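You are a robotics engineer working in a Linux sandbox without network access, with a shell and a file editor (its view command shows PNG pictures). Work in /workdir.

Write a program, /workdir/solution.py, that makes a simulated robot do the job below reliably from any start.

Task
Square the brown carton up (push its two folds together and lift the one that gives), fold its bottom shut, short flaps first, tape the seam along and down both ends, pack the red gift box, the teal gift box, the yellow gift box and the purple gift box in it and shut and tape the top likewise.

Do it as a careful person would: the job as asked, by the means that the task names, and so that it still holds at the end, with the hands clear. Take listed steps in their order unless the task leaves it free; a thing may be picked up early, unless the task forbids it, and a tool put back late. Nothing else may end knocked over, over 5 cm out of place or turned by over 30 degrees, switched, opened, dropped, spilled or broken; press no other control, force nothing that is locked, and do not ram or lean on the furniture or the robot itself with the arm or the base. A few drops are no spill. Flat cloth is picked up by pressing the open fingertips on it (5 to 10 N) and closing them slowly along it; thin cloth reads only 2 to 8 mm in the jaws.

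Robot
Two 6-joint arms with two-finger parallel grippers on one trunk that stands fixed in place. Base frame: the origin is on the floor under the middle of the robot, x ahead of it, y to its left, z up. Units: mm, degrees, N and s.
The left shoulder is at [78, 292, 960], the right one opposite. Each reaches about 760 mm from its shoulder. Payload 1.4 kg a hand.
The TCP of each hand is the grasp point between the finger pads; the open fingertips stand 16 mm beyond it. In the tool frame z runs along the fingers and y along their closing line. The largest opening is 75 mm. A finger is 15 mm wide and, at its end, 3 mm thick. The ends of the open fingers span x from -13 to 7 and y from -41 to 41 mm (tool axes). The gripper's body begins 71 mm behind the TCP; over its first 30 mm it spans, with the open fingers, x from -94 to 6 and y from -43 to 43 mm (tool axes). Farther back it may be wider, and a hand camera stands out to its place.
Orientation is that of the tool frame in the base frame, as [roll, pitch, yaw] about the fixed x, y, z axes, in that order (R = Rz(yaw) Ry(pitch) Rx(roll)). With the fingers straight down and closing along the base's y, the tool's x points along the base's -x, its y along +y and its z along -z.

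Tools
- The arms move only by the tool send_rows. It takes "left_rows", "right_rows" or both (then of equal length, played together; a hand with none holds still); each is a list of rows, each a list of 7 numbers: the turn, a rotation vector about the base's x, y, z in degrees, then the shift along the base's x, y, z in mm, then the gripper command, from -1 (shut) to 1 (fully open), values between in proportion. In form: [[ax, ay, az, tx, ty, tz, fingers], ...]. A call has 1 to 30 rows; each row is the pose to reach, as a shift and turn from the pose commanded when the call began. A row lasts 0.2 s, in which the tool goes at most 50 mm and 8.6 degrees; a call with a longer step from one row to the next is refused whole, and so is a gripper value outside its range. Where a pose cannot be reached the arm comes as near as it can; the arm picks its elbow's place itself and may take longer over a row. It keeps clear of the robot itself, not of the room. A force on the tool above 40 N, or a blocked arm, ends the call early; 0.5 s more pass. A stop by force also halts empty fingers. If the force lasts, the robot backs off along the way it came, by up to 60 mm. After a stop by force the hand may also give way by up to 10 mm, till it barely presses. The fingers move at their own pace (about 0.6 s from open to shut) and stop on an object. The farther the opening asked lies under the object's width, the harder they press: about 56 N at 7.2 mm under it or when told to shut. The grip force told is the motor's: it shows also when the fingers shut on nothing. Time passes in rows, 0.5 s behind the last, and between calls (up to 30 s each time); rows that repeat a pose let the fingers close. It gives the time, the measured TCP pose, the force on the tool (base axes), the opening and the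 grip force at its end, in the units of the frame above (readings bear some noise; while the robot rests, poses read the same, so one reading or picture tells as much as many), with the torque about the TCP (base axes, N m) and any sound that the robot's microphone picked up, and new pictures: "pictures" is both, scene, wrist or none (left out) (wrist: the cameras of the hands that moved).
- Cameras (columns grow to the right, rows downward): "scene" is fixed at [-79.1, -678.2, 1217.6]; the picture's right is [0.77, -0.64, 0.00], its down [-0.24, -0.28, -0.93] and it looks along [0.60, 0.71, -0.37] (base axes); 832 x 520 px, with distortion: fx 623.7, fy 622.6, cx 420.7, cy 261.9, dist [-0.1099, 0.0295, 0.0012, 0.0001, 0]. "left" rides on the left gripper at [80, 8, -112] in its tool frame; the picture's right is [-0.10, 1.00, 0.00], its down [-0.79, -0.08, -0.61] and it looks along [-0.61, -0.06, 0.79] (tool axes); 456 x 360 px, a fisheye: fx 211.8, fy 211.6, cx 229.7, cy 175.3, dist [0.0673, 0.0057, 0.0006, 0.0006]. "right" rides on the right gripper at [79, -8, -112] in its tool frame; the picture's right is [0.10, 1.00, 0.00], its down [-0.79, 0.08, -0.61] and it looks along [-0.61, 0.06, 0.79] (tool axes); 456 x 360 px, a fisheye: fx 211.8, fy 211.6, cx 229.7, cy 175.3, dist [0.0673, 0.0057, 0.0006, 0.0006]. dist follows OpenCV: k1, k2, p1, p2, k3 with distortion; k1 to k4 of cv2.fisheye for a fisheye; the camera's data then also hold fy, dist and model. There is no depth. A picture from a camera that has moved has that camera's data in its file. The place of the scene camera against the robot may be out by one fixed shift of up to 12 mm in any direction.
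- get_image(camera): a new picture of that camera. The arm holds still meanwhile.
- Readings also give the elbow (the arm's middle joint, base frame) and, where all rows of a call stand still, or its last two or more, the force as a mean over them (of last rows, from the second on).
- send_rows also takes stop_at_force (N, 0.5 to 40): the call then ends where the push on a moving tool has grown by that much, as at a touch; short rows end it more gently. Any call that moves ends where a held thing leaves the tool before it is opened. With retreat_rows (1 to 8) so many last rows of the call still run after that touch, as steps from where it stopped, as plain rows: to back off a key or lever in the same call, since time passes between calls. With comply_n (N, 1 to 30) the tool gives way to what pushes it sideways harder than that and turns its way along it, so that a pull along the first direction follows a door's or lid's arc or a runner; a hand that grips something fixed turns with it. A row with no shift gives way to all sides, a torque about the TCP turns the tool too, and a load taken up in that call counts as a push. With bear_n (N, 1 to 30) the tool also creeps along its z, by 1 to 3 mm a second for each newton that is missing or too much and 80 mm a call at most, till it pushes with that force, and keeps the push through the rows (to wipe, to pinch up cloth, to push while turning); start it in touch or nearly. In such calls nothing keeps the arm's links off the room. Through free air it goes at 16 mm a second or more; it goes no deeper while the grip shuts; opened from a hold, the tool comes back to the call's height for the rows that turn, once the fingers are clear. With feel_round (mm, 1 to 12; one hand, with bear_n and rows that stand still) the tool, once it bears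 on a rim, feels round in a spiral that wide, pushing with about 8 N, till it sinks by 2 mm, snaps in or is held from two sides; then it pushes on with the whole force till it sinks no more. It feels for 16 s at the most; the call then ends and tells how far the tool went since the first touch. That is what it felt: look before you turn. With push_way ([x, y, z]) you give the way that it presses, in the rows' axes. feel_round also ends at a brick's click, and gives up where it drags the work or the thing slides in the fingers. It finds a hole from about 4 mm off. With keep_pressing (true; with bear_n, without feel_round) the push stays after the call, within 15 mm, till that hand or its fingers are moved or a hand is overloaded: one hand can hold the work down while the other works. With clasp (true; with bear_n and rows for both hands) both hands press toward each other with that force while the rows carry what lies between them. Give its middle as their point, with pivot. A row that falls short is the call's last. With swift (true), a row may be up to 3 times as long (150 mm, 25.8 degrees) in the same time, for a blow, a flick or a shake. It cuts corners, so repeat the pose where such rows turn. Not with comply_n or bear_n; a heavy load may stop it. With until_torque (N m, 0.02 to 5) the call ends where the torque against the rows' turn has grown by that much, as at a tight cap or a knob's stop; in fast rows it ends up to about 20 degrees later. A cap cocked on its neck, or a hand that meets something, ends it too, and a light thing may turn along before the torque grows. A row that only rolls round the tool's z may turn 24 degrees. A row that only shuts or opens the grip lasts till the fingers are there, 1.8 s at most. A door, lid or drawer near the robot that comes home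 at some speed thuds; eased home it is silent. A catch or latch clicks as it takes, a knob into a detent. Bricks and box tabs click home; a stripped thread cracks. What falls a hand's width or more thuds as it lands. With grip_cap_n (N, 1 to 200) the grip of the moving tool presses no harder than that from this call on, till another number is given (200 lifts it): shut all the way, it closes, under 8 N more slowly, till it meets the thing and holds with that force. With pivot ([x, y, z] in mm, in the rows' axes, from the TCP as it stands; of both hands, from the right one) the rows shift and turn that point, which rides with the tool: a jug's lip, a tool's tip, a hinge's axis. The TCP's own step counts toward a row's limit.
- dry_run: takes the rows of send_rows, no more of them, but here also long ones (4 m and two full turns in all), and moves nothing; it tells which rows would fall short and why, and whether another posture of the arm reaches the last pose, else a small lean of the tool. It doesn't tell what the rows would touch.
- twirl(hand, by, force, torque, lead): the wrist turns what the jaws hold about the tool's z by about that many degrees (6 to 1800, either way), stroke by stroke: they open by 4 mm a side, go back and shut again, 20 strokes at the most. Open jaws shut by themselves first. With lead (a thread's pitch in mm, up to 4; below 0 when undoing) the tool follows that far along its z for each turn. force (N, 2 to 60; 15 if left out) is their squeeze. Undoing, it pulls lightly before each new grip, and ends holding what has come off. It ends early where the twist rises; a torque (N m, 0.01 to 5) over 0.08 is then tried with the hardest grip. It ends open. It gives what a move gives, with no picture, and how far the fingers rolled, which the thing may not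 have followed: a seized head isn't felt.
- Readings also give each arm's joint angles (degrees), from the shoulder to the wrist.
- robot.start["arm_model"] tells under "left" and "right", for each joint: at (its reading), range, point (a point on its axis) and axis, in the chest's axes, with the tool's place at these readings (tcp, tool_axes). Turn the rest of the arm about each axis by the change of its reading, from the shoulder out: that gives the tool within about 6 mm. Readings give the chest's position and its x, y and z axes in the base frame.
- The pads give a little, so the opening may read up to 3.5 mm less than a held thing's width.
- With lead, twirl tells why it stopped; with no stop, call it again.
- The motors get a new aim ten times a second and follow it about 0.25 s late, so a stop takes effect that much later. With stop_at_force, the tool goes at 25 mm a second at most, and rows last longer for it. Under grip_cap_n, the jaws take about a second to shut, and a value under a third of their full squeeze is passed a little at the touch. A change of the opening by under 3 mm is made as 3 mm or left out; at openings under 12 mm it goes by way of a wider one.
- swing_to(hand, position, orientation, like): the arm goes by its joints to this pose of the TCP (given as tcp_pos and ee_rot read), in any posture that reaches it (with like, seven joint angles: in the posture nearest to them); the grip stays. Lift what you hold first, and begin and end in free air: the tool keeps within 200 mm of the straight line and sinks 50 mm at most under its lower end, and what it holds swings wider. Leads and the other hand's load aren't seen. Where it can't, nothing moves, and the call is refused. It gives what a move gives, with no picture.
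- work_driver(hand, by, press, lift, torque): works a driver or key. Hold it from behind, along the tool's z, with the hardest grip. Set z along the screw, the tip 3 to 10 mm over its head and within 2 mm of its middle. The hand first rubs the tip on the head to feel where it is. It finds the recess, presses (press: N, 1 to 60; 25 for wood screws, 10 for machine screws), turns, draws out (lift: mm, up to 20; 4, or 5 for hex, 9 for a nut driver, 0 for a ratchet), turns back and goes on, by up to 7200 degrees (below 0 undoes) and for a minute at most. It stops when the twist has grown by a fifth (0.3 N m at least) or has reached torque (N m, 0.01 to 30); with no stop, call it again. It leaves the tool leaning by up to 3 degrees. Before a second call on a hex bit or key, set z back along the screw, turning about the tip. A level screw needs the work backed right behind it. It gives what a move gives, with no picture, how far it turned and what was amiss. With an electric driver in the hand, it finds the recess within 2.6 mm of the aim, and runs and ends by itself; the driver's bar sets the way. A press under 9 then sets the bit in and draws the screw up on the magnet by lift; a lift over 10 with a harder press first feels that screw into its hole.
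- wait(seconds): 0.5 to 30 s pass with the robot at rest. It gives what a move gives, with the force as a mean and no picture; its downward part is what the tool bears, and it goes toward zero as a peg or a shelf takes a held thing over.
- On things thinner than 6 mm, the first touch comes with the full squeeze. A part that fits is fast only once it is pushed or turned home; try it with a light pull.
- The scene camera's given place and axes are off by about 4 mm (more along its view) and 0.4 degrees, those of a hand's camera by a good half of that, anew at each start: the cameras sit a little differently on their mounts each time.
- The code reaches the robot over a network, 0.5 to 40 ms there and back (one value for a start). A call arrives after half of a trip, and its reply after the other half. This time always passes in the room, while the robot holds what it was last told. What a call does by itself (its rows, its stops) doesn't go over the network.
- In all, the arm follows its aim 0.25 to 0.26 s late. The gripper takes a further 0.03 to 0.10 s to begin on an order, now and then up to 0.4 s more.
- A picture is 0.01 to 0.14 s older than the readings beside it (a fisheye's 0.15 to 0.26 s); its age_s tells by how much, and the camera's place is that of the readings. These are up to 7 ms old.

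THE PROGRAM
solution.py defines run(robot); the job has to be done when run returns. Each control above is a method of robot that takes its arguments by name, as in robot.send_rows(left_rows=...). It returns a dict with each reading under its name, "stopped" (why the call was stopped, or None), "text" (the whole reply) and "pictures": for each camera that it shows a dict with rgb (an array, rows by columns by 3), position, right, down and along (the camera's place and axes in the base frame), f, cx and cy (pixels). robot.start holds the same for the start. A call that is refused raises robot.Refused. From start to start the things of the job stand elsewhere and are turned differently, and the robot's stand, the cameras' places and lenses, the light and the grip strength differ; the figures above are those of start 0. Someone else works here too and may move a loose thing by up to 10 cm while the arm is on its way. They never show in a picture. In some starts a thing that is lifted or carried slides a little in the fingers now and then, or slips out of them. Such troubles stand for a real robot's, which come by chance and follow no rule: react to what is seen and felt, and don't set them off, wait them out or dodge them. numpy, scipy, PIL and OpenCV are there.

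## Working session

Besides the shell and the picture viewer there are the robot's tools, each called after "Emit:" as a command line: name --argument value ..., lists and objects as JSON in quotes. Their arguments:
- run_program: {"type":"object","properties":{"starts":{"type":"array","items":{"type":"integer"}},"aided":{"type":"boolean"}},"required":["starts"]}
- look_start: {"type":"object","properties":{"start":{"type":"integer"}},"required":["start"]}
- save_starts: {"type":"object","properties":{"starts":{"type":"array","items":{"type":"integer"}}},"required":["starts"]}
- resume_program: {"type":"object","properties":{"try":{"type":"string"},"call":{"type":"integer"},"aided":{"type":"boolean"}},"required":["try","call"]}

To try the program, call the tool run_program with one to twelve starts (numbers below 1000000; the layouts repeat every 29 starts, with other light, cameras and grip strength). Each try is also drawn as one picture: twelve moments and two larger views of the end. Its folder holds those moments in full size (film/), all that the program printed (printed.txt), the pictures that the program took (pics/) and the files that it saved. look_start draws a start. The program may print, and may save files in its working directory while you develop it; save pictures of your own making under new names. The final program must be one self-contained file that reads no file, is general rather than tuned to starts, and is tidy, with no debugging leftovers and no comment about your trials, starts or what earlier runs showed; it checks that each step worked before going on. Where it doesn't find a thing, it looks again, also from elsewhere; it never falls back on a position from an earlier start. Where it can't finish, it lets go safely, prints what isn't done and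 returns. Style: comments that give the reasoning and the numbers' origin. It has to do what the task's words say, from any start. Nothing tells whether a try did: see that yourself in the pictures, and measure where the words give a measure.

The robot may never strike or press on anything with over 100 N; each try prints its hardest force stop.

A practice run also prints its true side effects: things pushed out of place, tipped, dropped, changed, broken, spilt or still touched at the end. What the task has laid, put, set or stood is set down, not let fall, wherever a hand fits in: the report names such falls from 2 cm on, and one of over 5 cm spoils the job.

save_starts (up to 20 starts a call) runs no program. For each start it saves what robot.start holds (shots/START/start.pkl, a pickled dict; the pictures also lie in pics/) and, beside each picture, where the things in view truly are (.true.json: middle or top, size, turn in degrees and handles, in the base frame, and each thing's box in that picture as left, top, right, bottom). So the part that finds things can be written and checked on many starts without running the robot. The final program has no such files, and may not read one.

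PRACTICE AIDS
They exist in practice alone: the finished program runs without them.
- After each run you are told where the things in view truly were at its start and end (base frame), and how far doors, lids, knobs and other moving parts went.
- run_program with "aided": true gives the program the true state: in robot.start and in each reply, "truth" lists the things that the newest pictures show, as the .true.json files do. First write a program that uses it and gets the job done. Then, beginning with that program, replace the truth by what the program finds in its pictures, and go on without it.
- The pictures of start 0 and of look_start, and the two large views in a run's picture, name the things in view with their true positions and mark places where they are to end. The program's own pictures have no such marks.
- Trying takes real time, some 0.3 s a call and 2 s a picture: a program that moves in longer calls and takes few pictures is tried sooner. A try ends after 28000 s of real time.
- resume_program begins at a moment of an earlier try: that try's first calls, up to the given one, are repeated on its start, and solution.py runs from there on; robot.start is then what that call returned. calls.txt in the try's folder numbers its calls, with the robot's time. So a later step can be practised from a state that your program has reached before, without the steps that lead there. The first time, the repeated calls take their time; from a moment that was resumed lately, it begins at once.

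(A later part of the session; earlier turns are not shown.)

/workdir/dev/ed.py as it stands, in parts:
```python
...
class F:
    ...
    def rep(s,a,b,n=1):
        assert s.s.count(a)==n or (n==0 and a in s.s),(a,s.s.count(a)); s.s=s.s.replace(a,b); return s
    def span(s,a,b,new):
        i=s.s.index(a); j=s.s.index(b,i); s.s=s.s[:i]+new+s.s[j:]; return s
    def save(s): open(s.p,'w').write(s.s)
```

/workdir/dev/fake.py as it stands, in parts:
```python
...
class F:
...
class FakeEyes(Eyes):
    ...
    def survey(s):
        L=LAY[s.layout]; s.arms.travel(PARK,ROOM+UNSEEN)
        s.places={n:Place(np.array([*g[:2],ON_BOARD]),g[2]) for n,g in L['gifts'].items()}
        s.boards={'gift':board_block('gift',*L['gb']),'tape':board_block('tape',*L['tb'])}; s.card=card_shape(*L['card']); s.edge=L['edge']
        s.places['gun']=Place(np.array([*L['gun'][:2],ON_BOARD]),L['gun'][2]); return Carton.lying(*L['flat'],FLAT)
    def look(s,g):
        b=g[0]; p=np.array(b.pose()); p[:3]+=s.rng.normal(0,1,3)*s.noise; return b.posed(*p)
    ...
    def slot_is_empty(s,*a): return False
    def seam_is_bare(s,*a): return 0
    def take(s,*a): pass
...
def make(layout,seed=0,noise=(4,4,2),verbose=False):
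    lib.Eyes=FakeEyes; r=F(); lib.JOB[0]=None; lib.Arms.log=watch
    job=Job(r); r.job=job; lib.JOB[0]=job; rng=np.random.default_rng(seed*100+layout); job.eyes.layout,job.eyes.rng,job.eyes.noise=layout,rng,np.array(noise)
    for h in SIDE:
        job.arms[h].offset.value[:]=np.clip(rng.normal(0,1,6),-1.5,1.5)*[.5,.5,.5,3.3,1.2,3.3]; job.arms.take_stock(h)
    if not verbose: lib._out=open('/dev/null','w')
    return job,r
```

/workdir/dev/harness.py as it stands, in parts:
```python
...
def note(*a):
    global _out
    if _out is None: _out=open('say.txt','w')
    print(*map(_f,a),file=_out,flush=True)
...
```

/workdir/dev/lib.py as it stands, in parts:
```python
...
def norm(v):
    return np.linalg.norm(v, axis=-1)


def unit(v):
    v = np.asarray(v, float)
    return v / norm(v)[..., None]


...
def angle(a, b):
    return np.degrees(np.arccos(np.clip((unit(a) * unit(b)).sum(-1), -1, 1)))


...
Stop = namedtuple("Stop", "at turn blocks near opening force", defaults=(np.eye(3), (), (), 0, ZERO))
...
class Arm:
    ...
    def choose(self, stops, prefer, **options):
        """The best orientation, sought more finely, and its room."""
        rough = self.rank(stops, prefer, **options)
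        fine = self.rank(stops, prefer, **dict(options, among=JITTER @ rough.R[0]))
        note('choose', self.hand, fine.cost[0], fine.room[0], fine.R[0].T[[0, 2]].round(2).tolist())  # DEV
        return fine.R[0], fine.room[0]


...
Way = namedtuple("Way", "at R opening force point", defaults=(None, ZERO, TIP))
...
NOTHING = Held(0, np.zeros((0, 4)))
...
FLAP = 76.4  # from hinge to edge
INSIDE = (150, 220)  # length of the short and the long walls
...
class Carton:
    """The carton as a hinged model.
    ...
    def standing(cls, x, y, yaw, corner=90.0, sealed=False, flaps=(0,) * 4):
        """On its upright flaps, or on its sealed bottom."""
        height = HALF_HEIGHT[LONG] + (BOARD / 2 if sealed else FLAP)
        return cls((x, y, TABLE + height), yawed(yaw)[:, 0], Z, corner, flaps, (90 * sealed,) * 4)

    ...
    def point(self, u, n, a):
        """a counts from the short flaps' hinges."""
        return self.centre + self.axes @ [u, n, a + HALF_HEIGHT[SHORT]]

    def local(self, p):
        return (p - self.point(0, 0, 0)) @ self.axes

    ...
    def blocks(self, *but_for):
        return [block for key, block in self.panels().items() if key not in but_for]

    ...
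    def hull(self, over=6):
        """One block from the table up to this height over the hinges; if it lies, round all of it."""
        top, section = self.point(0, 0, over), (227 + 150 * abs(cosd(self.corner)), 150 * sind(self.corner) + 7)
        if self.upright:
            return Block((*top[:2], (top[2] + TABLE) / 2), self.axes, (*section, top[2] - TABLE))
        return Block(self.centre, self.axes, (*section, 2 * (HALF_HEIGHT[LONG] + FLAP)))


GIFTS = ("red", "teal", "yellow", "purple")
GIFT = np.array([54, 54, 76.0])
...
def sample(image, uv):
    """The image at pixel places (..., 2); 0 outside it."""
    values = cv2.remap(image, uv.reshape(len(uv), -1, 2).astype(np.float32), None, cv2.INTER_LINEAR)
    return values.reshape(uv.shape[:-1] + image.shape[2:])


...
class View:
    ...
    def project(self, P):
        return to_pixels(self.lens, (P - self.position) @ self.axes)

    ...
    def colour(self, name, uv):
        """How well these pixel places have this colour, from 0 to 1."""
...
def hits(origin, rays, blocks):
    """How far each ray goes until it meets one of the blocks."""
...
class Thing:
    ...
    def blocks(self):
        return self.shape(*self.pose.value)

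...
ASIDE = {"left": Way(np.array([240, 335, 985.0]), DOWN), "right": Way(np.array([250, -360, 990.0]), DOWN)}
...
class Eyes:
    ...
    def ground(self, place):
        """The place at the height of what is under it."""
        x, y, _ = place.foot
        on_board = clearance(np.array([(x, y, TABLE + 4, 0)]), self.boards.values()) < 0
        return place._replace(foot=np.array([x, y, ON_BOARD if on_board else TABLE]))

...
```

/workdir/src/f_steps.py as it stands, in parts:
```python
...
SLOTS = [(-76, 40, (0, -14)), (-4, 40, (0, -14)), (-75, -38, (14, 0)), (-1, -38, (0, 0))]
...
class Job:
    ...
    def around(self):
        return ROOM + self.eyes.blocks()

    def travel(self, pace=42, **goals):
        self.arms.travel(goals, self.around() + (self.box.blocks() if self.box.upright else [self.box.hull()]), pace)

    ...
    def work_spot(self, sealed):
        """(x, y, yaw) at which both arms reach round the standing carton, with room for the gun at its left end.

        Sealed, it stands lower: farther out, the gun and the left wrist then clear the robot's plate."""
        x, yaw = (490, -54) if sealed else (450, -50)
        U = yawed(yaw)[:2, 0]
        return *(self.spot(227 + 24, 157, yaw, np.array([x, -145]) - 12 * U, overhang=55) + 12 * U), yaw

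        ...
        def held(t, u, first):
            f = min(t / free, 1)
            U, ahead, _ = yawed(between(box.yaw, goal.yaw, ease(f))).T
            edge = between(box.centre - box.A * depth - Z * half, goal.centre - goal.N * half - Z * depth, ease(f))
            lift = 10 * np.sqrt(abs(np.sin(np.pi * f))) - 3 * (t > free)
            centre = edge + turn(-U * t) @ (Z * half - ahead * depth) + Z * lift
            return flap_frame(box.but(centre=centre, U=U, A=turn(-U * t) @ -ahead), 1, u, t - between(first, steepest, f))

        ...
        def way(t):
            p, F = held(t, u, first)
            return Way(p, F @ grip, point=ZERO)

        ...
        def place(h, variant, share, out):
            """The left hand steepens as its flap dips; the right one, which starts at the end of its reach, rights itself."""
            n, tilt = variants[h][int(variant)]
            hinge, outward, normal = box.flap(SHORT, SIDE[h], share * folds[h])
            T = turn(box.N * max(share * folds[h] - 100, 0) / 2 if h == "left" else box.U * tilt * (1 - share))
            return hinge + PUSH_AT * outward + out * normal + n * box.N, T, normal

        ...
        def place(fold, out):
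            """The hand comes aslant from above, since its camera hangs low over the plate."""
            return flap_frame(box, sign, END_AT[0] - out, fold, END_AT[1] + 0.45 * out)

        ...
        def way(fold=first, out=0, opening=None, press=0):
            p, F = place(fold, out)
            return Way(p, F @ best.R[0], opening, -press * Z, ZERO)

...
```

```bash
cd /workdir; sed -n '/^Stop = /,$p' src/a_geometry.py | sed -n 1,175p; grep -h "^inside" runs/10[13]_start*/say.txt runs/099_start*/say.txt | awk '{c[$2]++; if(!($2 in a)||$3<a[$2])a[$2]=$3; if(!($2 in b)||$4<b[$2])b[$2]=$4} END{for(k in c)print k,c[k],a[k],b[k]}'
```

```text
Stop = namedtuple("Stop", "at turn blocks near opening force", defaults=(np.eye(3), (), (), 0, ZERO))
# Orientations for a path, best first. `moments` has, for each stop, the joint angles, their lag and the opening.
Choice = namedtuple("Choice", "R cost room moments variant")


class Arm:
    """An arm's kinematics. `mounting` is its shoulder's shift, and its tilt about x and y."""

    def __init__(self, hand, tilt=0.0):
        self.hand, self.side = hand, SIDE[hand]
        self.mounting = Guess([0, 0, 0, 0, tilt], [4, 4, 5, 0.5, 0.6])
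        self.offset = Guess(np.zeros(6), [0.8, 0.8, 0.8, 3.5, 1.5, 3.5])  # true joint angles minus readings

    def shoulder(self):
        """Its place and axes. A shift makes up for the wrist's offset: the TCP is never read far wrong."""
        *shift, roll, pitch = self.mounting.value
        return np.array([60 + 4.4 * self.offset.value[3], -300.0 * self.side, 960]) + shift, about(0, roll) @ about(1, pitch)

    def chain(self, q):
        """For joint angles (..., 6): points on the joints, their axes, the TCP and its orientation."""
        s, (origin, tilt) = self.side, self.shoulder()
        base = tilt @ yawed(s * q[..., 0])
        upper, fore, wrist = (base @ about(1, q[..., 1:k].sum(-1)) for k in (2, 3, 4))
        R = wrist @ about(0, s * (q[..., 4] - 90)) @ yawed(s * q[..., 5])
        links = [0 * base[..., 0], 20.26 * base[..., 0], upper @ UPPER_ARM, fore @ FOREARM, wrist @ WRIST, 0 * base[..., 0]]
        points = origin + np.cumsum(np.stack(links, -2), -2)
        axes = np.stack([s * base[..., 2]] + [base[..., 1]] * 3 + [s * wrist[..., 0], s * R[..., 2]], -2)
        return points, axes, points[..., 5, :] + R @ HAND, R

    def forward(self, q):
        return self.chain(q)[2:]

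    def inverse(self, p, R):
        """Joint angles for TCP poses, and how far they stay from the limits (below 0: out of reach)."""
        s, (origin, tilt) = self.side, self.shoulder()
        c = (p - R @ HAND - origin) @ tilt
        swing = np.degrees(np.arctan2(c[..., 1], c[..., 0]))
        M = yawed(-swing) @ tilt.T @ R
        pitch = wrap(np.degrees(np.arctan2(M[..., 0, 2], M[..., 2, 2])) - 110) + 110
        w = about(1, pitch) @ WRIST
        out, up = np.hypot(c[..., 0], c[..., 1]) - 20.26 - w[..., 0], c[..., 2] - w[..., 2]
        a, b, d = norm(UPPER_ARM), norm(FOREARM), np.hypot(out, up)
        bend = np.arccos(np.clip((d * d - a * a - b * b) / (2 * a * b), -1, 1))
        lift = np.degrees(np.arctan2(out, up) - np.arctan2(b * np.sin(bend), a + b * np.cos(bend)))
        elbow = np.degrees(bend + np.arctan2(-FOREARM[0], FOREARM[2]))
        lean = -np.degrees(np.arcsin(np.clip(M[..., 1, 2], -1, 1)))
        roll = np.degrees(np.arctan2(M[..., 1, 0], M[..., 1, 1]))
        q = np.stack([s * swing, lift, elbow, pitch - lift - elbow, 90 + s * lean, s * roll], -1)
        read = q - self.offset.value
        return q, np.minimum(np.minimum(read - LOW, HIGH - read).min(-1), (a + b - d) / 2)

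    def jacobian(self, q, point):
        """Motion of a tool point (m) and turn of the tool per radian of each joint, one joint a row."""
        points, axes, p, R = self.chain(q)
        return np.concatenate([np.cross(axes, (p + R @ point)[..., None, :] - points) / 1000, axes], -1)

    def lag(self, q, point, force):
        """How far the joints have to aim ahead for a tool point to push with this force."""
        return np.degrees(self.jacobian(q, point)[..., :3] @ force / STIFFNESS)

    def beyond(self, q, torque=0):
        """How far the joints stand beyond their readings while the motors add this torque."""
        points, axes, p, R = self.chain(q)
        weights = ((2, (points[1] + points[2]) / 2, 11.8), (3, (points[2] + points[3]) / 2, 9.8),  # (joints that bear it, centre, N)
                   (5, points[4], 4.9), (6, p + R @ [-35, 0, -110], 7.8))
        load = sum(np.cross(axes, points - centre)[:, 2] * weight / 1000 * (np.arange(6) < k) for k, centre, weight in weights) - torque
        return self.offset.value + GIVE * load + PLAY * np.tanh(load / 0.03)

    def balls(self, q, opening=0, held=()):
        """Hand, held thing and arm as balls (..., n, 4) in the base frame."""
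        points, axes, p, R = self.chain(q)
        hand = np.vstack([hand_balls(self.hand, opening), *held])
        _, root, elbow, wrist, last, _ = np.moveaxis(points, -2, 0)
        motor = self.side * axes[..., 4, :]
        # The forearm sets out from a housing beside the elbow.
        housing = elbow + 0.09 * (wrist - elbow) + 0.175 * np.cross(wrist - elbow, axes[..., 1, :])
        arm = [last - 72 * motor, last - 40 * motor, (last + wrist) / 2]
        arm += [between(wrist, housing, f) for f in np.arange(6) / 5] + [between(elbow, root, f) for f in (0, 0.25, 0.5)]
        centres = np.concatenate([p[..., None, :] + hand[:, :3] @ np.swapaxes(R, -1, -2), np.stack(arm, -2)], -2)
        radii = np.r_[hand[:, 3], 35, 33, 46, 52, 39, 39, 39, 39, 80, 62, 38, 38]  # the room that dry_run asks for between the arms
        return np.concatenate([centres, np.broadcast_to(radii[:, None], centres.shape[:-1] + (1,))], -1)

    def body(self, q, opening=0, held=(), lag=0):
        """The balls twice: where they are, and where the robot, which keeps its arms apart, aims them.

        The second set is put ALOFT, where it can meet only the other arm's."""
        believed = TOLD[self.hand].balls(q - self.offset.value + lag, opening)
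        return np.concatenate([self.balls(q, opening, held), believed + [0, 0, ALOFT, 0]], -2)

    def bodies(self, moments):
        return np.stack([self.body(m[:, :6], m[0, 12], (), m[:, 6:12]).astype(np.float32) for m in moments.swapaxes(0, 1)], 1)

    def rank(self, stops, prefer, among=ORIENTATIONS, point=TIP, opening=0, want=12, other=None, keep=800):
        """Orientations for a path, best first: liked by prefer, well in reach and clear of things."""
        cost = prefer(among)
        among, cost = among[cost < cost.min() + 200], cost[cost < cost.min() + 200]
        solved = [self.inverse(s.at - s.turn @ among @ point, s.turn @ among) for s in stops]
        margin = np.min([m for _, m in solved], 0)
        cost = cost + shortfall(margin, 16) / 15 + 5 * shortfall(margin, 7)
        best = np.argsort(cost)[:keep]
        moments = np.stack([np.c_[q[best], self.lag(q[best], point, s.force), np.full(len(best), s.opening or opening)]
                            for s, (q, _) in zip(stops, solved)], 1)
        balls = self.bodies(moments)
        room = np.min([np.minimum(clearance(balls[:, k, TIPS:], s.blocks), clearance(balls[:, k, FINGERS:], s.near))
                       for k, s in enumerate(stops)], 0)
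        if other is not None:
            room = np.minimum(room, gap(balls, other).min(1) - 12)
        cost = cost[best] + shortfall(room, want) / 8
        order = np.argsort(cost)
        if WHY[0]: why(self, stops, among[best][order][0], point, opening, cost[order[0]])  # DEV
        return Choice(among[best][order], cost[order], np.minimum(room, margin[best] - 4)[order], moments[order], np.zeros(len(order)))

    def choose(self, stops, prefer, **options):
        """The best orientation, sought more finely, and its room."""
        rough = self.rank(stops, prefer, **options)
        fine = self.rank(stops, prefer, **dict(options, among=JITTER @ rough.R[0]))
        note('choose', self.hand, fine.cost[0], fine.room[0], fine.R[0].T[[0, 2]].round(2).tolist())  # DEV
        return fine.R[0], fine.room[0]


TOLD = {h: Arm(h) for h in SIDE}  # the arms as the robot itself reckons them


def merged(rankings):
    """One ranking from {variant of the path: its ranking}."""
    fields = [np.concatenate(f) for f in zip(*(r._replace(variant=r.variant + v) for v, r in rankings.items()))]
    order = np.argsort(fields[1])
    return Choice(*(f[order] for f in fields))


def choose_both(arms, left, right, want=28):
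    """From two rankings over paths played together, the best pair that keeps the arms apart."""
    best, tried = (np.inf,), []
    lefts = arms["left"].bodies(left.moments[left.cost < left.cost[0] + 60])
    for j, cost in enumerate(right.cost):
        count = np.searchsorted(left.cost[:len(lefts)], best[0] - cost)
        if not count or len(tried) == 25:
            break
        if all(right.variant[j] != right.variant[k] or norm(rotvec(right.R[j] @ right.R[k].T)) > 11 for k in tried):
            tried.append(j)
            apart = gap(lefts[:count], arms["right"].bodies(right.moments[[j]])[0]).min(1)
            total = left.cost[:count] + cost + shortfall(apart, want) / 8
            best = min(best, (total.min(), total.argmin(), j, apart[total.argmin()]))
    _, i, j, apart = best
    note('both', best, left.room[i], right.room[j], left.variant[i], right.variant[j], left.R[i].T[[0, 2]].round(2).tolist(), right.R[j].T[[0, 2]].round(2).tolist())  # DEV
    if min(left.room[i], right.room[j], apart - 12) < -3:
        raise Trouble("the two hands find no room to work together")
    return {"left": left.R[i], "right": right.R[j]}, {"left": left.variant[i], "right": right.variant[j]}
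purple 33 0.0 
red 32 66.7 
yellow 31 0.0 
teal 31 100.0 
```

```bash
cd /workdir; sed -n 1,135p src/d_vision.py
```

```text
# ---------------------------------------------------------------- pictures

# Colours, with the grey table as white: ranges of the hue (degrees in the plane of log R/G and
# log B/G), of the distance from grey in that plane, and of the brightness over the table's.
COLOURS = {"brown": ((-72, -42), (0.26, 1.5), (0.1, 3)), "tape": ((-72, -48), (0.75, 2.5), (0.1, 3)),
           "red": ((-32, 8), (0.4, 9), (0.1, 3)), "teal": ((155, 205), (0.5, 9), (0.1, 3)),
           "yellow": ((-92, -72), (0.95, 9), (0.2, 3)), "purple": ((32, 80), (0.5, 9), (0.1, 3)),
           "hub": ((-56, 8), (0.4, 9), (0.03, 3)),  # red even in the shade, against the roll of tape
           "white": ((-200, 300), (-1, 0.14), (1.13, 3)), "grey": ((-200, 300), (-1, 0.11), (0.55, 1.2))}


def within(value, low, high, soft):
    return np.clip(np.minimum(value - low, high - value) / soft + 0.5, 0, 1)


def sample(image, uv):
    """The image at pixel places (..., 2); 0 outside it."""
    values = cv2.remap(image, uv.reshape(len(uv), -1, 2).astype(np.float32), None, cv2.INTER_LINEAR)
    return values.reshape(uv.shape[:-1] + image.shape[2:])


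def to_pixels(lens, P):
    """Pixel places of points in the camera's frame."""
    k, r = lens["dist"], np.hypot(P[..., 0], P[..., 1]) + 1e-9
    if lens["model"] == "fisheye":
        t = np.minimum(np.arctan2(r, P[..., 2]), 1.7)
        t2 = t * t
        xy = P[..., :2] * (t * (1 + t2 * (k[0] + t2 * (k[1] + t2 * (k[2] + t2 * k[3])))) / r)[..., None]
    else:
        depth = np.maximum(P[..., 2], r / 1.5)  # the polynomial holds only inside the picture
        x, y, r2 = P[..., 0] / depth, P[..., 1] / depth, (r / depth) ** 2
        grow = 1 + r2 * (k[0] + r2 * (k[1] + r2 * k[4])) + 2 * (k[2] * y + k[3] * x)
        xy = np.stack([x * grow + k[3] * r2, y * grow + k[2] * r2], -1)
    return xy * [lens["f"], lens["fy"]] + [lens["cx"], lens["cy"]]


def coarse_rays(lens):
    """The ray of every fourth pixel."""
    rows, columns = lens["rgb"].shape[:2]
    uv = np.stack(np.meshgrid(np.arange(1.5, columns, 4), np.arange(1.5, rows, 4)), -1)
    w = np.zeros_like(uv)
    for _ in range(12):  # w: the ray's direction round the axis, times its angle from it
        t = norm(w)[..., None]
        rays = np.concatenate([w * np.sinc(t / np.pi), np.cos(t)], -1)
        w += 0.7 * (uv - to_pixels(lens, rays)) / lens["f"]
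    return rays


def told_pose(picture):
    axes = np.array([picture["right"], picture["down"], picture["along"]]).T
    return np.array(picture["position"], float), Rotation.from_matrix(axes).as_matrix()


TABLE_SPOTS = np.array([(x, y, TABLE) for x in range(450, 800, 12) for y in range(-600, 380, 12)])


class Camera:
    """A camera that is fixed, or rides on an arm. `error` is its turn and shift on its mount."""

    def __init__(self, picture, arm=None, tool=(ZERO, np.eye(3))):
        position, axes = told_pose(picture)
        self.position, self.axes = (position - tool[0]) @ tool[1], tool[1].T @ axes
        self.arm, self.rays, self.table = arm, coarse_rays(picture), None
        self.error = Guess(np.zeros(6), np.repeat([0.25, 2] if arm else [0.4, 6], 3))

    def guesses(self):
        return [self.error] + ([self.arm.mounting, self.arm.offset] if self.arm else [])


class View:
    """A picture, and where its camera truly was.

    `joints` are the arm's angles without their offsets, and `balls` the robot's body. `stray` is
    the turn and shift of the hand that the arm's model leaves unexplained."""

    def __init__(self, camera, picture, joints, balls):
        self.camera, self.lens, self.joints, self.colours = camera, picture, joints, {}
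        self.stray = Guess(np.zeros(6), np.repeat([0.2, 1.5] if camera.arm else [0, 0], 3))
        self.aim()
        self.mask(balls)
        self.balance()

    def aim(self):
        camera, stray, error = self.camera, self.stray.value, self.camera.error.value
        p, R = camera.arm.forward(self.joints + camera.arm.offset.value) if camera.arm else (ZERO, np.eye(3))
        self.tcp, R = p + stray[3:], turn(stray[:3]) @ R
        self.position, self.axes = self.tcp + R @ (camera.position + error[3:]), R @ camera.axes @ turn(error[:3])

    def slopes(self, guess):
        """The camera's turn (radians) and shift per unit of each of the guess's numbers."""
        position, axes, rows = self.position, self.axes, []
        for step in 0.1 * np.eye(len(guess.value)):
            guess.value += step
            self.aim()
            guess.value -= step
            rows.append(np.r_[np.radians(rotvec(self.axes @ axes.T)), self.position - position] / 0.1)
        self.aim()
        return np.array(rows)

    def project(self, P):
        return to_pixels(self.lens, (P - self.position) @ self.axes)

    def mask(self, balls):
        """Marks as usable what the robot doesn't hide."""
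        rays, offsets = self.camera.rays, (balls[:, :3] - self.position) @ self.axes
        apart = norm(offsets) > balls[:, 3] + 12  # all but the camera's own
        offsets, radii = offsets[apart], balls[apart, 3]
        hidden = (rays @ unit(offsets).T > np.sqrt(1 - (radii / norm(offsets)) ** 2)).any(-1) | (rays[..., 2] < cosd(60))
        free = cv2.erode((~hidden).astype(np.float32), np.ones((3, 3)))
        self.usable = cv2.resize(free, self.lens["rgb"].shape[1::-1])

    def balance(self):
        """Takes out the colour cast, which a camera's first picture of the table shows."""
        image = cv2.GaussianBlur(self.lens["rgb"].astype(np.float32), (0, 0), 0.7)
        if self.camera.table is None:
            uv = self.project(TABLE_SPOTS)
            seen = sample(image, uv)
            pale = (sample(self.usable, uv) > 0.5) & (np.ptp(seen, axis=1) < 0.3 * seen.mean(1)) & (seen.mean(1) > 60)
            self.camera.table = np.median(seen[pale] if pale.sum() > 30 else image.reshape(-1, 3), 0)
        self.image = image / self.camera.table
        red, green, blue = np.log(np.moveaxis(self.image, -1, 0) + 0.05)
        self.hue = wrap(np.degrees(np.arctan2(blue - green, red - green)) - 60) + 60
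        self.chroma, self.brightness = np.hypot(red - green, blue - green), self.image.mean(-1)
        self.glare = np.clip((image.max(-1) - 242) / 10, 0, 1)  # overexposure pales a colour and shifts its hue

    def colour(self, name, uv):
        """How well these pixel places have this colour, from 0 to 1."""
        if name not in self.colours:
            (first, last), (palest, deepest), brightness = COLOURS[name]
            self.colours[name] = np.uint8(255 * within(self.hue, first - 25 * self.glare, last + 10 * self.glare, 6)
                                          * within(self.chroma, palest * (1 - 0.7 * self.glare), deepest, 0.08)
                                          * within(self.brightness, *brightness, 0.08))
        return sample(self.colours[name], uv) / np.float32(255)

    def contrast(self, name, inside, outside):
```

```bash
cd /workdir/dev && cp -r ../src src_v10 && cat > e_tmp.py <<'EOF'
from ed import F
F('e').span('''    def slot_is_empty(self, h, name, top, box):''','''    def seam_is_bare(self, box):''','''    def in_carton(self, name, spots, box):
        """The share of these spots that the right hand's camera has a clear view of, and the share that show the gift's colour."""
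        view = self.take("right")
        uv, rays = view.project(spots), spots - view.position
        clear = sample(view.usable, uv) * (hits(view.position, unit(rays), box.blocks()) > norm(rays))
        note('inside', name, 100 * clear.mean(), {g: round(100 * (clear * view.colour(g, uv)).mean(), 1) for g in GIFTS})  # DEV
        return clear.mean(), (clear * view.colour(name, uv)).mean()

''').save()
f=F('f')
f.rep('''            arms.held[h] = NOTHING
            if name in GIFTS and all(np.abs(self.box.local(below)[:2]) < np.flip(INSIDE) / 2 - 15):  # it has fallen in
                self.filled[name] = SLOTS[len(self.filled)]
            else:
                self.eyes.places[name] = self.eyes.ground(place._replace(foot=below))
                self.eyes.missing.add(name)
''','''            arms.held[h], self.eyes.places[name] = NOTHING, self.eyes.ground(place._replace(foot=below))
            self.eyes.missing.add(name)
''')
f.rep('''        """With both hands out of the way, see where the carton has got to."""
''','''        """With both hands out of the way, see where the carton has got to."""
        for name in self.eyes.missing.intersection(GIFTS):
            self.look_inside(name)
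''')
f.rep('''    def pick(self, h, name, grip):''','''    def look_inside(self, name):
        """A gift that is missed may have fallen into the carton. Its top would fill 9 % of the view into it."""
        box, eyes = self.box, self.eyes
        over, lens, past_fingers = box.point(0, 0, 235), eyes.cameras["right"].position, unit(np.array([-0.25, 0, 1]))
        R, _ = self.arms["right"].choose([Stop(over, blocks=self.around() + [box.hull(FLAP)])],
                                         lambda G: angle(G @ past_fingers, -Z) ** 2 / 100, point=lens, opening=75)
        self.travel(right=Way(over, R, 75, point=lens), left=ASIDE["left"])
        spots = np.array([box.point(u, n, -15) for u, n in product(range(-105, 106, 6), range(-69, 70, 6))])
        if eyes.in_carton(name, spots, box)[1] > 0.015:
            self.filled[name] = SLOTS[len(self.filled)]
            eyes.missing.remove(name)
            del eyes.places[name]

    def pick(self, h, name, grip):''')
f.rep('''        if self.eyes.slot_is_empty("right", name, path[4][0] + GIFT[2] * Z, self.box):
''','''        top = path[4][0] + np.array([(u, n, GIFT[2]) for u, n in product(range(-24, 25, 6), repeat=2)]) @ self.box.axes.T
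        clear, coloured = self.eyes.in_carton(name, top, self.box)
        if clear > 0.5 and coloured < 0.05 * clear:
''')
f.save()
EOF
python3 e_tmp.py; cat ed.py; cat fake.py | head -60; cat harness.py | head -120
```

```text
"tiny editing helper: F('f').rep(a,b).save()"
import glob
class F:
    def __init__(s,k): s.p=glob.glob(f'/workdir/src/{k}_*.py')[0] if len(k)==1 else '/workdir/'+k; s.s=open(s.p).read()
    def rep(s,a,b,n=1):
        assert s.s.count(a)==n or (n==0 and a in s.s),(a,s.s.count(a)); s.s=s.s.replace(a,b); return s
    def span(s,a,b,new):
        i=s.s.index(a); j=s.s.index(b,i); s.s=s.s[:i]+new+s.s[j:]; return s
    def save(s): open(s.p,'w').write(s.s)
"kinematic stand-in for the robot and the eyes: checks reach and clearances without the simulator"
import sys,os,pickle,time; sys.path.insert(0,'/workdir/dev')
import lib; from lib import *
lib.FAKE=True; lib._out=sys.stdout
LAY=pickle.load(open('/workdir/dev/layouts.pkl','rb'))
START=pickle.load(open('/workdir/shots/0/start.pkl','rb'))
class F:
    class Refused(Exception): pass
    def __init__(s):
        s.start=START; s.r=dict(s.start); s.r['stopped']=None; s.t=0; s.job=None; s.low={}; s.calls=0
        s.p={h:(np.array(s.start[h+'_tcp_pos']),Rotation.from_euler('xyz',s.start[h+'_ee_rot'],degrees=True).as_matrix()) for h in SIDE}
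    def mark(s,k,v): s.low[k]=min(s.low.get(k,99),round(float(v)))
    def send_rows(s,left_rows=None,right_rows=None,**k):
        r=dict(s.r); s.t+=.2*len(left_rows or right_rows)+.5; r['clock']=s.t; s.calls+=1
        assert not(left_rows and right_rows) or len(left_rows)==len(right_rows)
        for h,rows in (('left',left_rows),('right',right_rows)):
            if rows:
                last=s.p[h]
                for w in rows:
                    p,R=s.p[h][0]+w[3:6],turn(w[:3])@s.p[h][1]
                    if norm(p-last[0])>50 or norm(rotvec(R@last[1].T))>8.6: print('ROW LONG',h,norm(p-last[0]),norm(rotvec(R@last[1].T)))
                    last=p,R
                s.p[h]=(p,R); r[h+'_opening']=max((w[6]+1)*37.5,s.gripped(h))
        a=s.job.arms
        for h in SIDE:   # pretend that the world pushes back exactly
            w=a.way[h]; q=TOLD[h].inverse(*s.p[h])[0]; q0,m=a.solve(h,w); lag=np.degrees(a.torque(h,q0,w.point,w.force)/STIFFNESS)
            tw=np.radians(lag)@a[h].jacobian(q0,ZERO); lag/=max(1,norm(tw[:3])*1000/MAX_LAG[0],np.degrees(norm(tw[3:]))/MAX_LAG[1]); p,R=TOLD[h].forward(q-lag)
            r[h+'_tcp_pos']=list(p); r[h+'_ee_rot']=list(Rotation.from_matrix(R).as_euler('xyz',degrees=True))
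            if (left_rows,right_rows)[h=='right']: s.mark('m'+h[0],m); s.mark('c'+h[0],min((a.sent[h]-LOW).min(),(HIGH-a.sent[h]).min()))
        r['heard']='rip snap'; s.r=r; return r
    def gripped(s,h):
        f=sys._getframe()
        while f:
            if f.f_code.co_name in WIDTH: s.__dict__['w'+h]=WIDTH[f.f_code.co_name]; break
            f=f.f_back
        else:
            if not s.job.arms.held[h].width: s.__dict__['w'+h]=0
        return s.__dict__.get('w'+h,0)
    def wait(s,seconds): s.t+=seconds; s.r=dict(s.r,clock=s.t); return s.r
    def swing_to(s,**k): return s.r
WIDTH={'roll_in':3.5,'stand_up':3.5,'pull_square':3.5,'pick':52,'grip_gun':22}
def watch(a):
    job=lib.JOB[0]; r=a.robot
    if not job or job.box is None: return
    B={h:a.body(h) for h in SIDE}; r.mark('gap',gap(B['left'],B['right']))
    for h,b in B.items():
        c=[clearance(b[FINGERS:],[k]) for k in job.around()]; r.mark('o'+h[0]+(str(np.argmin(c)) if min(c)<2 else ''),min(c))
        r.mark('b'+h[0],clearance(np.delete(b,np.s_[:FINGERS],0)[:23],job.box.blocks())) if job.box.upright else 0
class FakeEyes(Eyes):
    def __init__(s,robot,arms): s.robot,s.arms=robot,arms; s.places,s.boards,s.card,s.edge,s.missing={},{},[],None,set()
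    def survey(s):
        L=LAY[s.layout]; s.arms.travel(PARK,ROOM+UNSEEN)
        s.places={n:Place(np.array([*g[:2],ON_BOARD]),g[2]) for n,g in L['gifts'].items()}
        s.boards={'gift':board_block('gift',*L['gb']),'tape':board_block('tape',*L['tb'])}; s.card=card_shape(*L['card']); s.edge=L['edge']
        s.places['gun']=Place(np.array([*L['gun'][:2],ON_BOARD]),L['gun'][2]); return Carton.lying(*L['flat'],FLAT)
    def look(s,g):
        b=g[0]; p=np.array(b.pose()); p[:3]+=s.rng.normal(0,1,3)*s.noise; return b.posed(*p)
    def sight(s,*a,**k): pass
    def close_look(s,h,name,box): return s.places[name]
    def gun_in_hand(s,grip): return grip
# ================================================================ DEV HARNESS
import pickle,sys
np.set_printoptions(precision=1,suppress=True,linewidth=220)
_out=None; CALL=[0]; JOB=[None]
I=lambda v:'('+','.join(str(int(round(x))) for x in v)+')'
def _f(a):
    if isinstance(a,(float,np.floating)): return f'{a:.1f}'
    if isinstance(a,(tuple,list)) and not hasattr(a,'_fields'): return '['+' '.join(x if isinstance(x,str) else f'{x:.2f}'.rstrip('0').rstrip('.') if isinstance(x,float) else _f(x) for x in a)+']'
    return str(a)
def note(*a):
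    global _out
    if _out is None: _out=open('say.txt','w')
    print(*map(_f,a),file=_out,flush=True)
TRUTH={}; LAST=[]
def _truth(r):
    for t in r.get('truth',[]): TRUTH[t['name']]=dict(t,call=CALL[0])
def lagtxt(s,h):
    (p,R),(q,S)=TOLD[h].forward(s.sent[h]),TOLD[h].forward(s.reading(h)); a=norm(rotvec(R@S.T))
    return f' L{norm(p-q):.0f}/{a:.0f}' if a>11 or norm(p-q)>60 else ''
def _log(s):
    CALL[0]+=1; r=s.reply; b=JOB[0].box if JOB[0] else None; _truth(r)
    if not hasattr(s,'_last'): s._last={}
    out=[]
    for h in SIDE:
        w=s.way[h]
        if s._last.get(h) is w and norm(s._last[h+'p']-s.at(h))<2: continue
        s._last[h]=w; s._last[h+'p']=s.at(h); L=(lambda v:v@b.axes) if b else (lambda v:v)
        out.append(f"{h[0]}{I(b.local(s.at(h)) if b else s.at(h))} e{I(L(s.at(h)-w.at))} F{I(L(s.push(h)))} o{s.width(h):.0f}"+lagtxt(s,h))
    note(CALL[0],f"{r['clock']:.0f}s",*out,r['stopped'] or '',r.get('heard',''))
Arms.log=_log
def state(r):
    T={t['name']:t for t in r.get('truth',[])}; out=[]
    for n,t in T.items():
        if 'now' in t and (abs(t['now'])>1.5) and not any(k in n for k in('back wall','left wall')): out.append(''.join(w[0] for w in n.split()[2:]).upper()+f"={t['now']:.0f}")
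    if 'brown carton left wall' in T and 'brown carton right wall' in T:
        a,b=[np.array(T[f'brown carton {s} wall']['centre']) for s in('left','right')]; out.append(I((a+b)/2)+f'y{heading(b-a):.0f}')
    if 'brown carton' in T: out.append(f"t{T['brown carton']['tilt']}")
    b=JOB[0].box if JOB[0] else None
    for n,t in T.items():
        if 'gift box' in n and b is not None and abs(b.local(np.array(t['centre']))[:2]/[115,80]).max()<1: out.append(n[0]+I(b.local(np.array(t['centre'])))+f"{wrap(t['yaw']-b.yaw,90):.0f}/{t['tilt']:.0f}")
    note('     ',*sorted(out))
class Spy:
    "counts calls and notes the truth"
    def __init__(s,r): s.r=r; s.start=r.start; s.Refused=r.Refused; _truth(r.start)
    def __getattr__(s,k): return getattr(s.r,k)
    def get_image(s,camera): r=s.r.get_image(camera=camera); CALL[0]+=1; _truth(r); s.last=r; return r
PEEK=[False]
def _peek(s,*cams):
    if FAKE or not PEEK[0]: return
    for c in cams or ('scene',): r=s.robot.get_image(camera=c)
    state(r)
Eyes.peek=_peek
def taken(e,name,picture,joints):
    if FAKE or not SAVE[0]: return
    pickle.dump((name,picture,joints,(lambda b:b[b[:,2]<ALOFT])(np.vstack([e.arms.body(h) for h in SIDE]))+[0,0,0,3],dict(TRUTH),enc(JOB[0].box),enc({k:v for k,v in e.__dict__.items() if k not in('robot','arms','cameras','views')})),open(f'take{CALL[0]}.pkl','wb'))
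SAVE=[True]
def seen(e,best,views):
    b=best[1]; draw(f'look{CALL[0]}.png',3,1.2,things=[e.carton_thing(b,(0,)*8)] if b else None); T={n[13:]:t for n,t in TRUTH.items() if n.startswith('brown carton') and t['call']>CALL[0]-3}
    note('LOOK',round(100*best[0]),b and np.array(b.pose()),b and ('up' if b.upright else 'lying'))
    if b and 'left wall' in T and 'right wall' in T:
        p,q=[np.array(T[f'{k} wall']['centre']) for k in('left','right')]; note('   err',b.centre-(p+q)/2,wrap(b.yaw-heading(q-p),180),'corner',T['right wall']['now'],*[''.join(w[0] for w in n.split()).upper()+f"={t['now']:.0f}" for n,t in T.items() if 'flap' in n and abs(t['now'])>1.5])
def enc(v):
    if isinstance(v,Arm): return ('@arm',v.hand)
    if hasattr(v,'_fields'): return ('@',type(v).__name__,[enc(x) for x in v])
    if type(v) is tuple: return ('@t',[enc(x) for x in v])
    if isinstance(v,dict): return {k:enc(x) for k,x in v.items()}
    if isinstance(v,list): return [enc(x) for x in v]
    if type(v).__module__==enc.__module__ and hasattr(v,'__dict__'): return ('@',type(v).__name__,enc(v.__dict__))
    return v
def dec(v,arms=None):
    if isinstance(v,tuple) and v and isinstance(v[0],str) and v[0]=='@t': return tuple(dec(x,arms) for x in v[1])
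    if isinstance(v,tuple) and v and isinstance(v[0],str) and v[0]=='@arm': return arms[v[1]]
    if isinstance(v,tuple) and v and isinstance(v[0],str) and v[0]=='@':
        c=globals()[v[1]]
        if isinstance(v[2],list): return c(*[dec(x,arms) for x in v[2]])
        o=c.__new__(c); o.__dict__.update(dec(v[2],arms))
        if c is Block: o.__init__(o.centre,o.axes,2*o.half)
        return o
    if isinstance(v,dict): return {k:dec(x,arms) for k,x in v.items()}
    if isinstance(v,list): return [dec(x,arms) for x in v]
    return v
def _key(r): return np.array([r['clock'],*r['right_tcp_pos'],*r['left_tcp_pos']])
def keep(job,tag=''):
    if FAKE: return
    job.arms.wait(.5); note('=== KEPT',tag,'at call',CALL[0])
    a={k:v for k,v in job.arms.__dict__.items() if k not in('robot','reply','_last','model')}; e={k:v for k,v in job.eyes.__dict__.items() if k not in('robot','arms','views')}
    j={k:v for k,v in job.__dict__.items() if k not in('arms','eyes')}; m={h:(job.arms[h].offset.value,job.arms[h].mounting.value) for h in SIDE}
    for f in ('/workdir/dev/st/'+'_'.join(map(str,_key(job.arms.reply))),'state.pkl'): pickle.dump((enc(a),enc(e),enc(j),CALL[0],TRUTH,m),open(f,'wb'))
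def load_state(job,f):
    a,e,j,CALL[0],T,m=pickle.load(open(f,'rb')); job.arms.__dict__.update(dec(a)); job.eyes.__dict__.update(dec(e,job.arms)); job.__dict__.update(dec(j)); TRUTH.update(T); JOB[0]=job
    for h in SIDE: job.arms[h].offset.value[:],job.arms[h].mounting.value[:]=m[h]
def begin(robot):
    "a Job, at the start or at a kept moment"
    spy=Spy(robot)
    if robot.start['clock']<1: JOB[0]=Job(spy); return JOB[0]
    spy.start=dict(robot.start,pictures=pickle.load(open('/workdir/shots/0/start.pkl','rb'))['pictures']); job=Job(spy)
    me=_key(job.arms.reply); d,f=min((abs(np.array(f.split('_'),float)-me).max(),f) for f in os.listdir('/workdir/dev/st'))
    assert d<2,'no state'
    load_state(job,'/workdir/dev/st/'+f); return job
FAKE=False
def why(arm,stops,R,point,opening,cost):
    note('why',arm.hand,float(cost),R.T[[0,2]].round(2).tolist())
    for k,s in enumerate(stops):
        q,m=arm.inverse(s.at-s.turn@R@point,s.turn@R); b=arm.body(q,opening); c=[clearance(b[TIPS:],[x]) for x in s.blocks]+[60]
        note('  ',k,I(s.at),I(q),f'm{m:.0f}',f'c{min(c):.0f}@{np.argmin(c)}',f'n{clearance(b[FINGERS:],s.near):.0f}')
WHY=[False]

def draw(name='/workdir/dev/z.png',cols=4,k=1,V=None,things=None):
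    if FAKE: return
    V,things,edges=V or LAST[0],things or LAST[1],LAST[2]; ims=[]
    for v in V:
        im=cv2.resize(np.clip(v.image*165*(.6+.4*v.usable[...,None]),0,255).astype(np.uint8),None,fx=k,fy=k,interpolation=cv2.INTER_CUBIC)
        for t in things:
            b=t.blocks(); i,l,_,_=outline(v,b,[x for u in things if u is not t for x in u.blocks()])
            if len(i):
                for u in v.project(placed(b,i,l)): cv2.circle(im,tuple(((u+.5)*k-.5).round().astype(int)),1,(255,0,255),-1)
        for e in edges:
            if e.view is v:
                for u in e.found: cv2.circle(im,tuple(((u+.5)*k-.5).round().astype(int)),1,(0,255,0),-1)
        ims.append(cv2.resize(im,(int(456*k),int(360*k)),interpolation=cv2.INTER_AREA))
```

```bash
cd /workdir/dev; sed -n 60,100p fake.py; cat lib.py | head -20; cat t44.py | head -30; cat exp_whole.py
```

```text
    def gun_in_hand(s,grip): return grip
    def band_offset(s,*a): return 0
    def slot_is_empty(s,*a): return False
    def seam_is_bare(s,*a): return 0
    def take(s,*a): pass
    def peek(s,*a): pass
def make(layout,seed=0,noise=(4,4,2),verbose=False):
    lib.Eyes=FakeEyes; r=F(); lib.JOB[0]=None; lib.Arms.log=watch
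    job=Job(r); r.job=job; lib.JOB[0]=job; rng=np.random.default_rng(seed*100+layout); job.eyes.layout,job.eyes.rng,job.eyes.noise=layout,rng,np.array(noise)
    for h in SIDE:
        job.arms[h].offset.value[:]=np.clip(rng.normal(0,1,6),-1.5,1.5)*[.5,.5,.5,3.3,1.2,3.3]; job.arms.take_stock(h)
    if not verbose: lib._out=open('/dev/null','w')
    return job,r
import os
os.environ['OMP_NUM_THREADS']=os.environ['OPENBLAS_NUM_THREADS']='1'
"""Squares a flat carton up, folds and tapes its bottom, packs four gift boxes, and shuts and tapes its top.

The arms are soft and their readings are off by degrees. So the program first calibrates arms and
cameras on pictures of the flat carton, and then works with its own model of the arms, in true
coordinates. Things are found by fitting the outlines of cuboids to the pictures.

Job.to_do() tells from the last look which step is next. Each step chooses its hands' orientations
for the places as they are, checks its grips and contacts, and is followed by a new look. After
trouble the hands back off and put down what they carry, and the job goes on from what is seen.

Sizes of things are measured in pictures, and forces and springback on the things themselves.
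"""

from collections import Counter, namedtuple
from functools import lru_cache, partial
from itertools import product

import cv2
from fake import *
job,r=make(2); job.box=job.eyes.survey(); job.box=Carton.standing(*job.work_spot(False),90,False).but(flaps=(90,90,48,48))
xs,ys=range(400,721,80),range(-750,-349,80)
for yaw in (-60,0,30,60,90,120,150):
    P=[Place(np.array([x,y,TABLE]),yaw) for x in xs for y in ys]; M={}
    for _,side,lean,roll,share in GUN_MOVES:
        if share==1: M[side,lean,roll]=job.gun_margins([(p,gun_grip(side,lean,roll)) for p in P])
    b=lambda f:np.max([m for k,m in M.items() if f(*k)],0)>0
    A=[b(lambda s,l,r:l>=0 and abs(r)<=9),b(lambda s,l,r:abs(r)<=18),b(lambda s,l,r:abs(r)<=27),b(lambda s,l,r:True)]
    c=np.select(A,['o','1','2','3'],'.').reshape(len(xs),len(ys)); print(yaw,' '.join(''.join(r) for r in c))
STOP={'top':'tape2'}
def run(robot):
    job=begin(robot); PEEK[0]=True; SAVE[0]=True; first=None
    try:
        for n,f in plan(job,True):
            first=first or n; note('==',n); f(); keep(job,n)
            if n==STOP.get(first): break
        else: note('DONE')
    except Trouble as t: note('GIVE UP',t); job.eyes.peek('scene','right','left')
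```

```bash
cd /workdir/dev; sed -i 's/    def slot_is_empty(s,\*a): return False/    def in_carton(s,*a): return 1,1/' fake.py; cat > t45.py <<'EOF'
from fake import *
for L in (0,4,10,12,18,21):
    job,r=make(L,verbose=True); job.box=job.eyes.survey(); job.box=Carton.standing(*job.work_spot(True),90,True)
    job.eyes.cameras={'right':type('C',(),{'position':np.array([79,-8,-112.])})}
    job.eyes.missing.add('red'); job.look(); R=job.arms.way['right'].R
    print(L,job.box.centre,r.low,job.filled)
EOF
python3 t45.py 2>&1 | tail -40
```

```text
travel {'left': (262, 30), 'right': (376, 54)}
spot [ 485. -135.  744.] 60.0
travel {'left': (72, 49), 'right': (72, 54)}
0 [ 482.8 -145.6  792.5] {'ml': 7, 'cl': 7, 'mr': 2, 'cr': 2, 'gap': 99, 'ol': 55, 'bl': 60, 'or': 60, 'br': 60} {}
travel {'left': (276, 35), 'right': (424, 54)}
spot [ 480. -135.  744.] 13.4
travel {'left': (73, 47), 'right': (72, 54)}
4 [ 488.3 -142.7  792.5] {'ml': 8, 'cl': 8, 'mr': 7, 'cr': 7, 'gap': 99, 'ol': 53, 'bl': 60, 'or': 60, 'br': 60} {}
travel {'left': (268, 35), 'right': (395, 54)}
spot [ 485. -140.  744.] 12.3
travel {'left': (72, 48), 'right': (72, 54)}
10 [ 490.7 -149.9  792.5] {'ml': 7, 'cl': 7, 'mr': 5, 'cr': 5, 'gap': 99, 'ol': 54, 'bl': 60, 'or': 60, 'br': 60} {}
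travel {'left': (287, 35), 'right': (437, 54)}
spot [ 485. -210.  744.] 14.3
travel {'left': (73, 46), 'right': (73, 54)}
12 [ 484.4 -219.1  792.5] {'ml': 9, 'cl': 8, 'mr': 10, 'cr': 10, 'gap': 99, 'ol': 52, 'bl': 60, 'or': 60, 'br': 60} {}
travel {'left': (222, 35), 'right': (457, 54)}
spot [ 485. -135.  744.] 60.0
travel {'left': (72, 53), 'right': (74, 54)}
18 [ 494.1 -145.8  792.5] {'ml': 3, 'cl': 3, 'mr': 12, 'cr': 11, 'gap': 99, 'ol': 59, 'bl': 60, 'or': 60, 'br': 60} {}
travel {'left': (329, 35), 'right': (432, 54)}
spot [ 485. -135.  744.] 37.2
travel {'left': (73, 43), 'right': (73, 54)}
21 [ 485.3 -151.   792.5] {'ml': 11, 'cl': 11, 'mr': 9, 'cr': 9, 'gap': 99, 'ol': 49, 'bl': 60, 'or': 60, 'br': 60} {}
```

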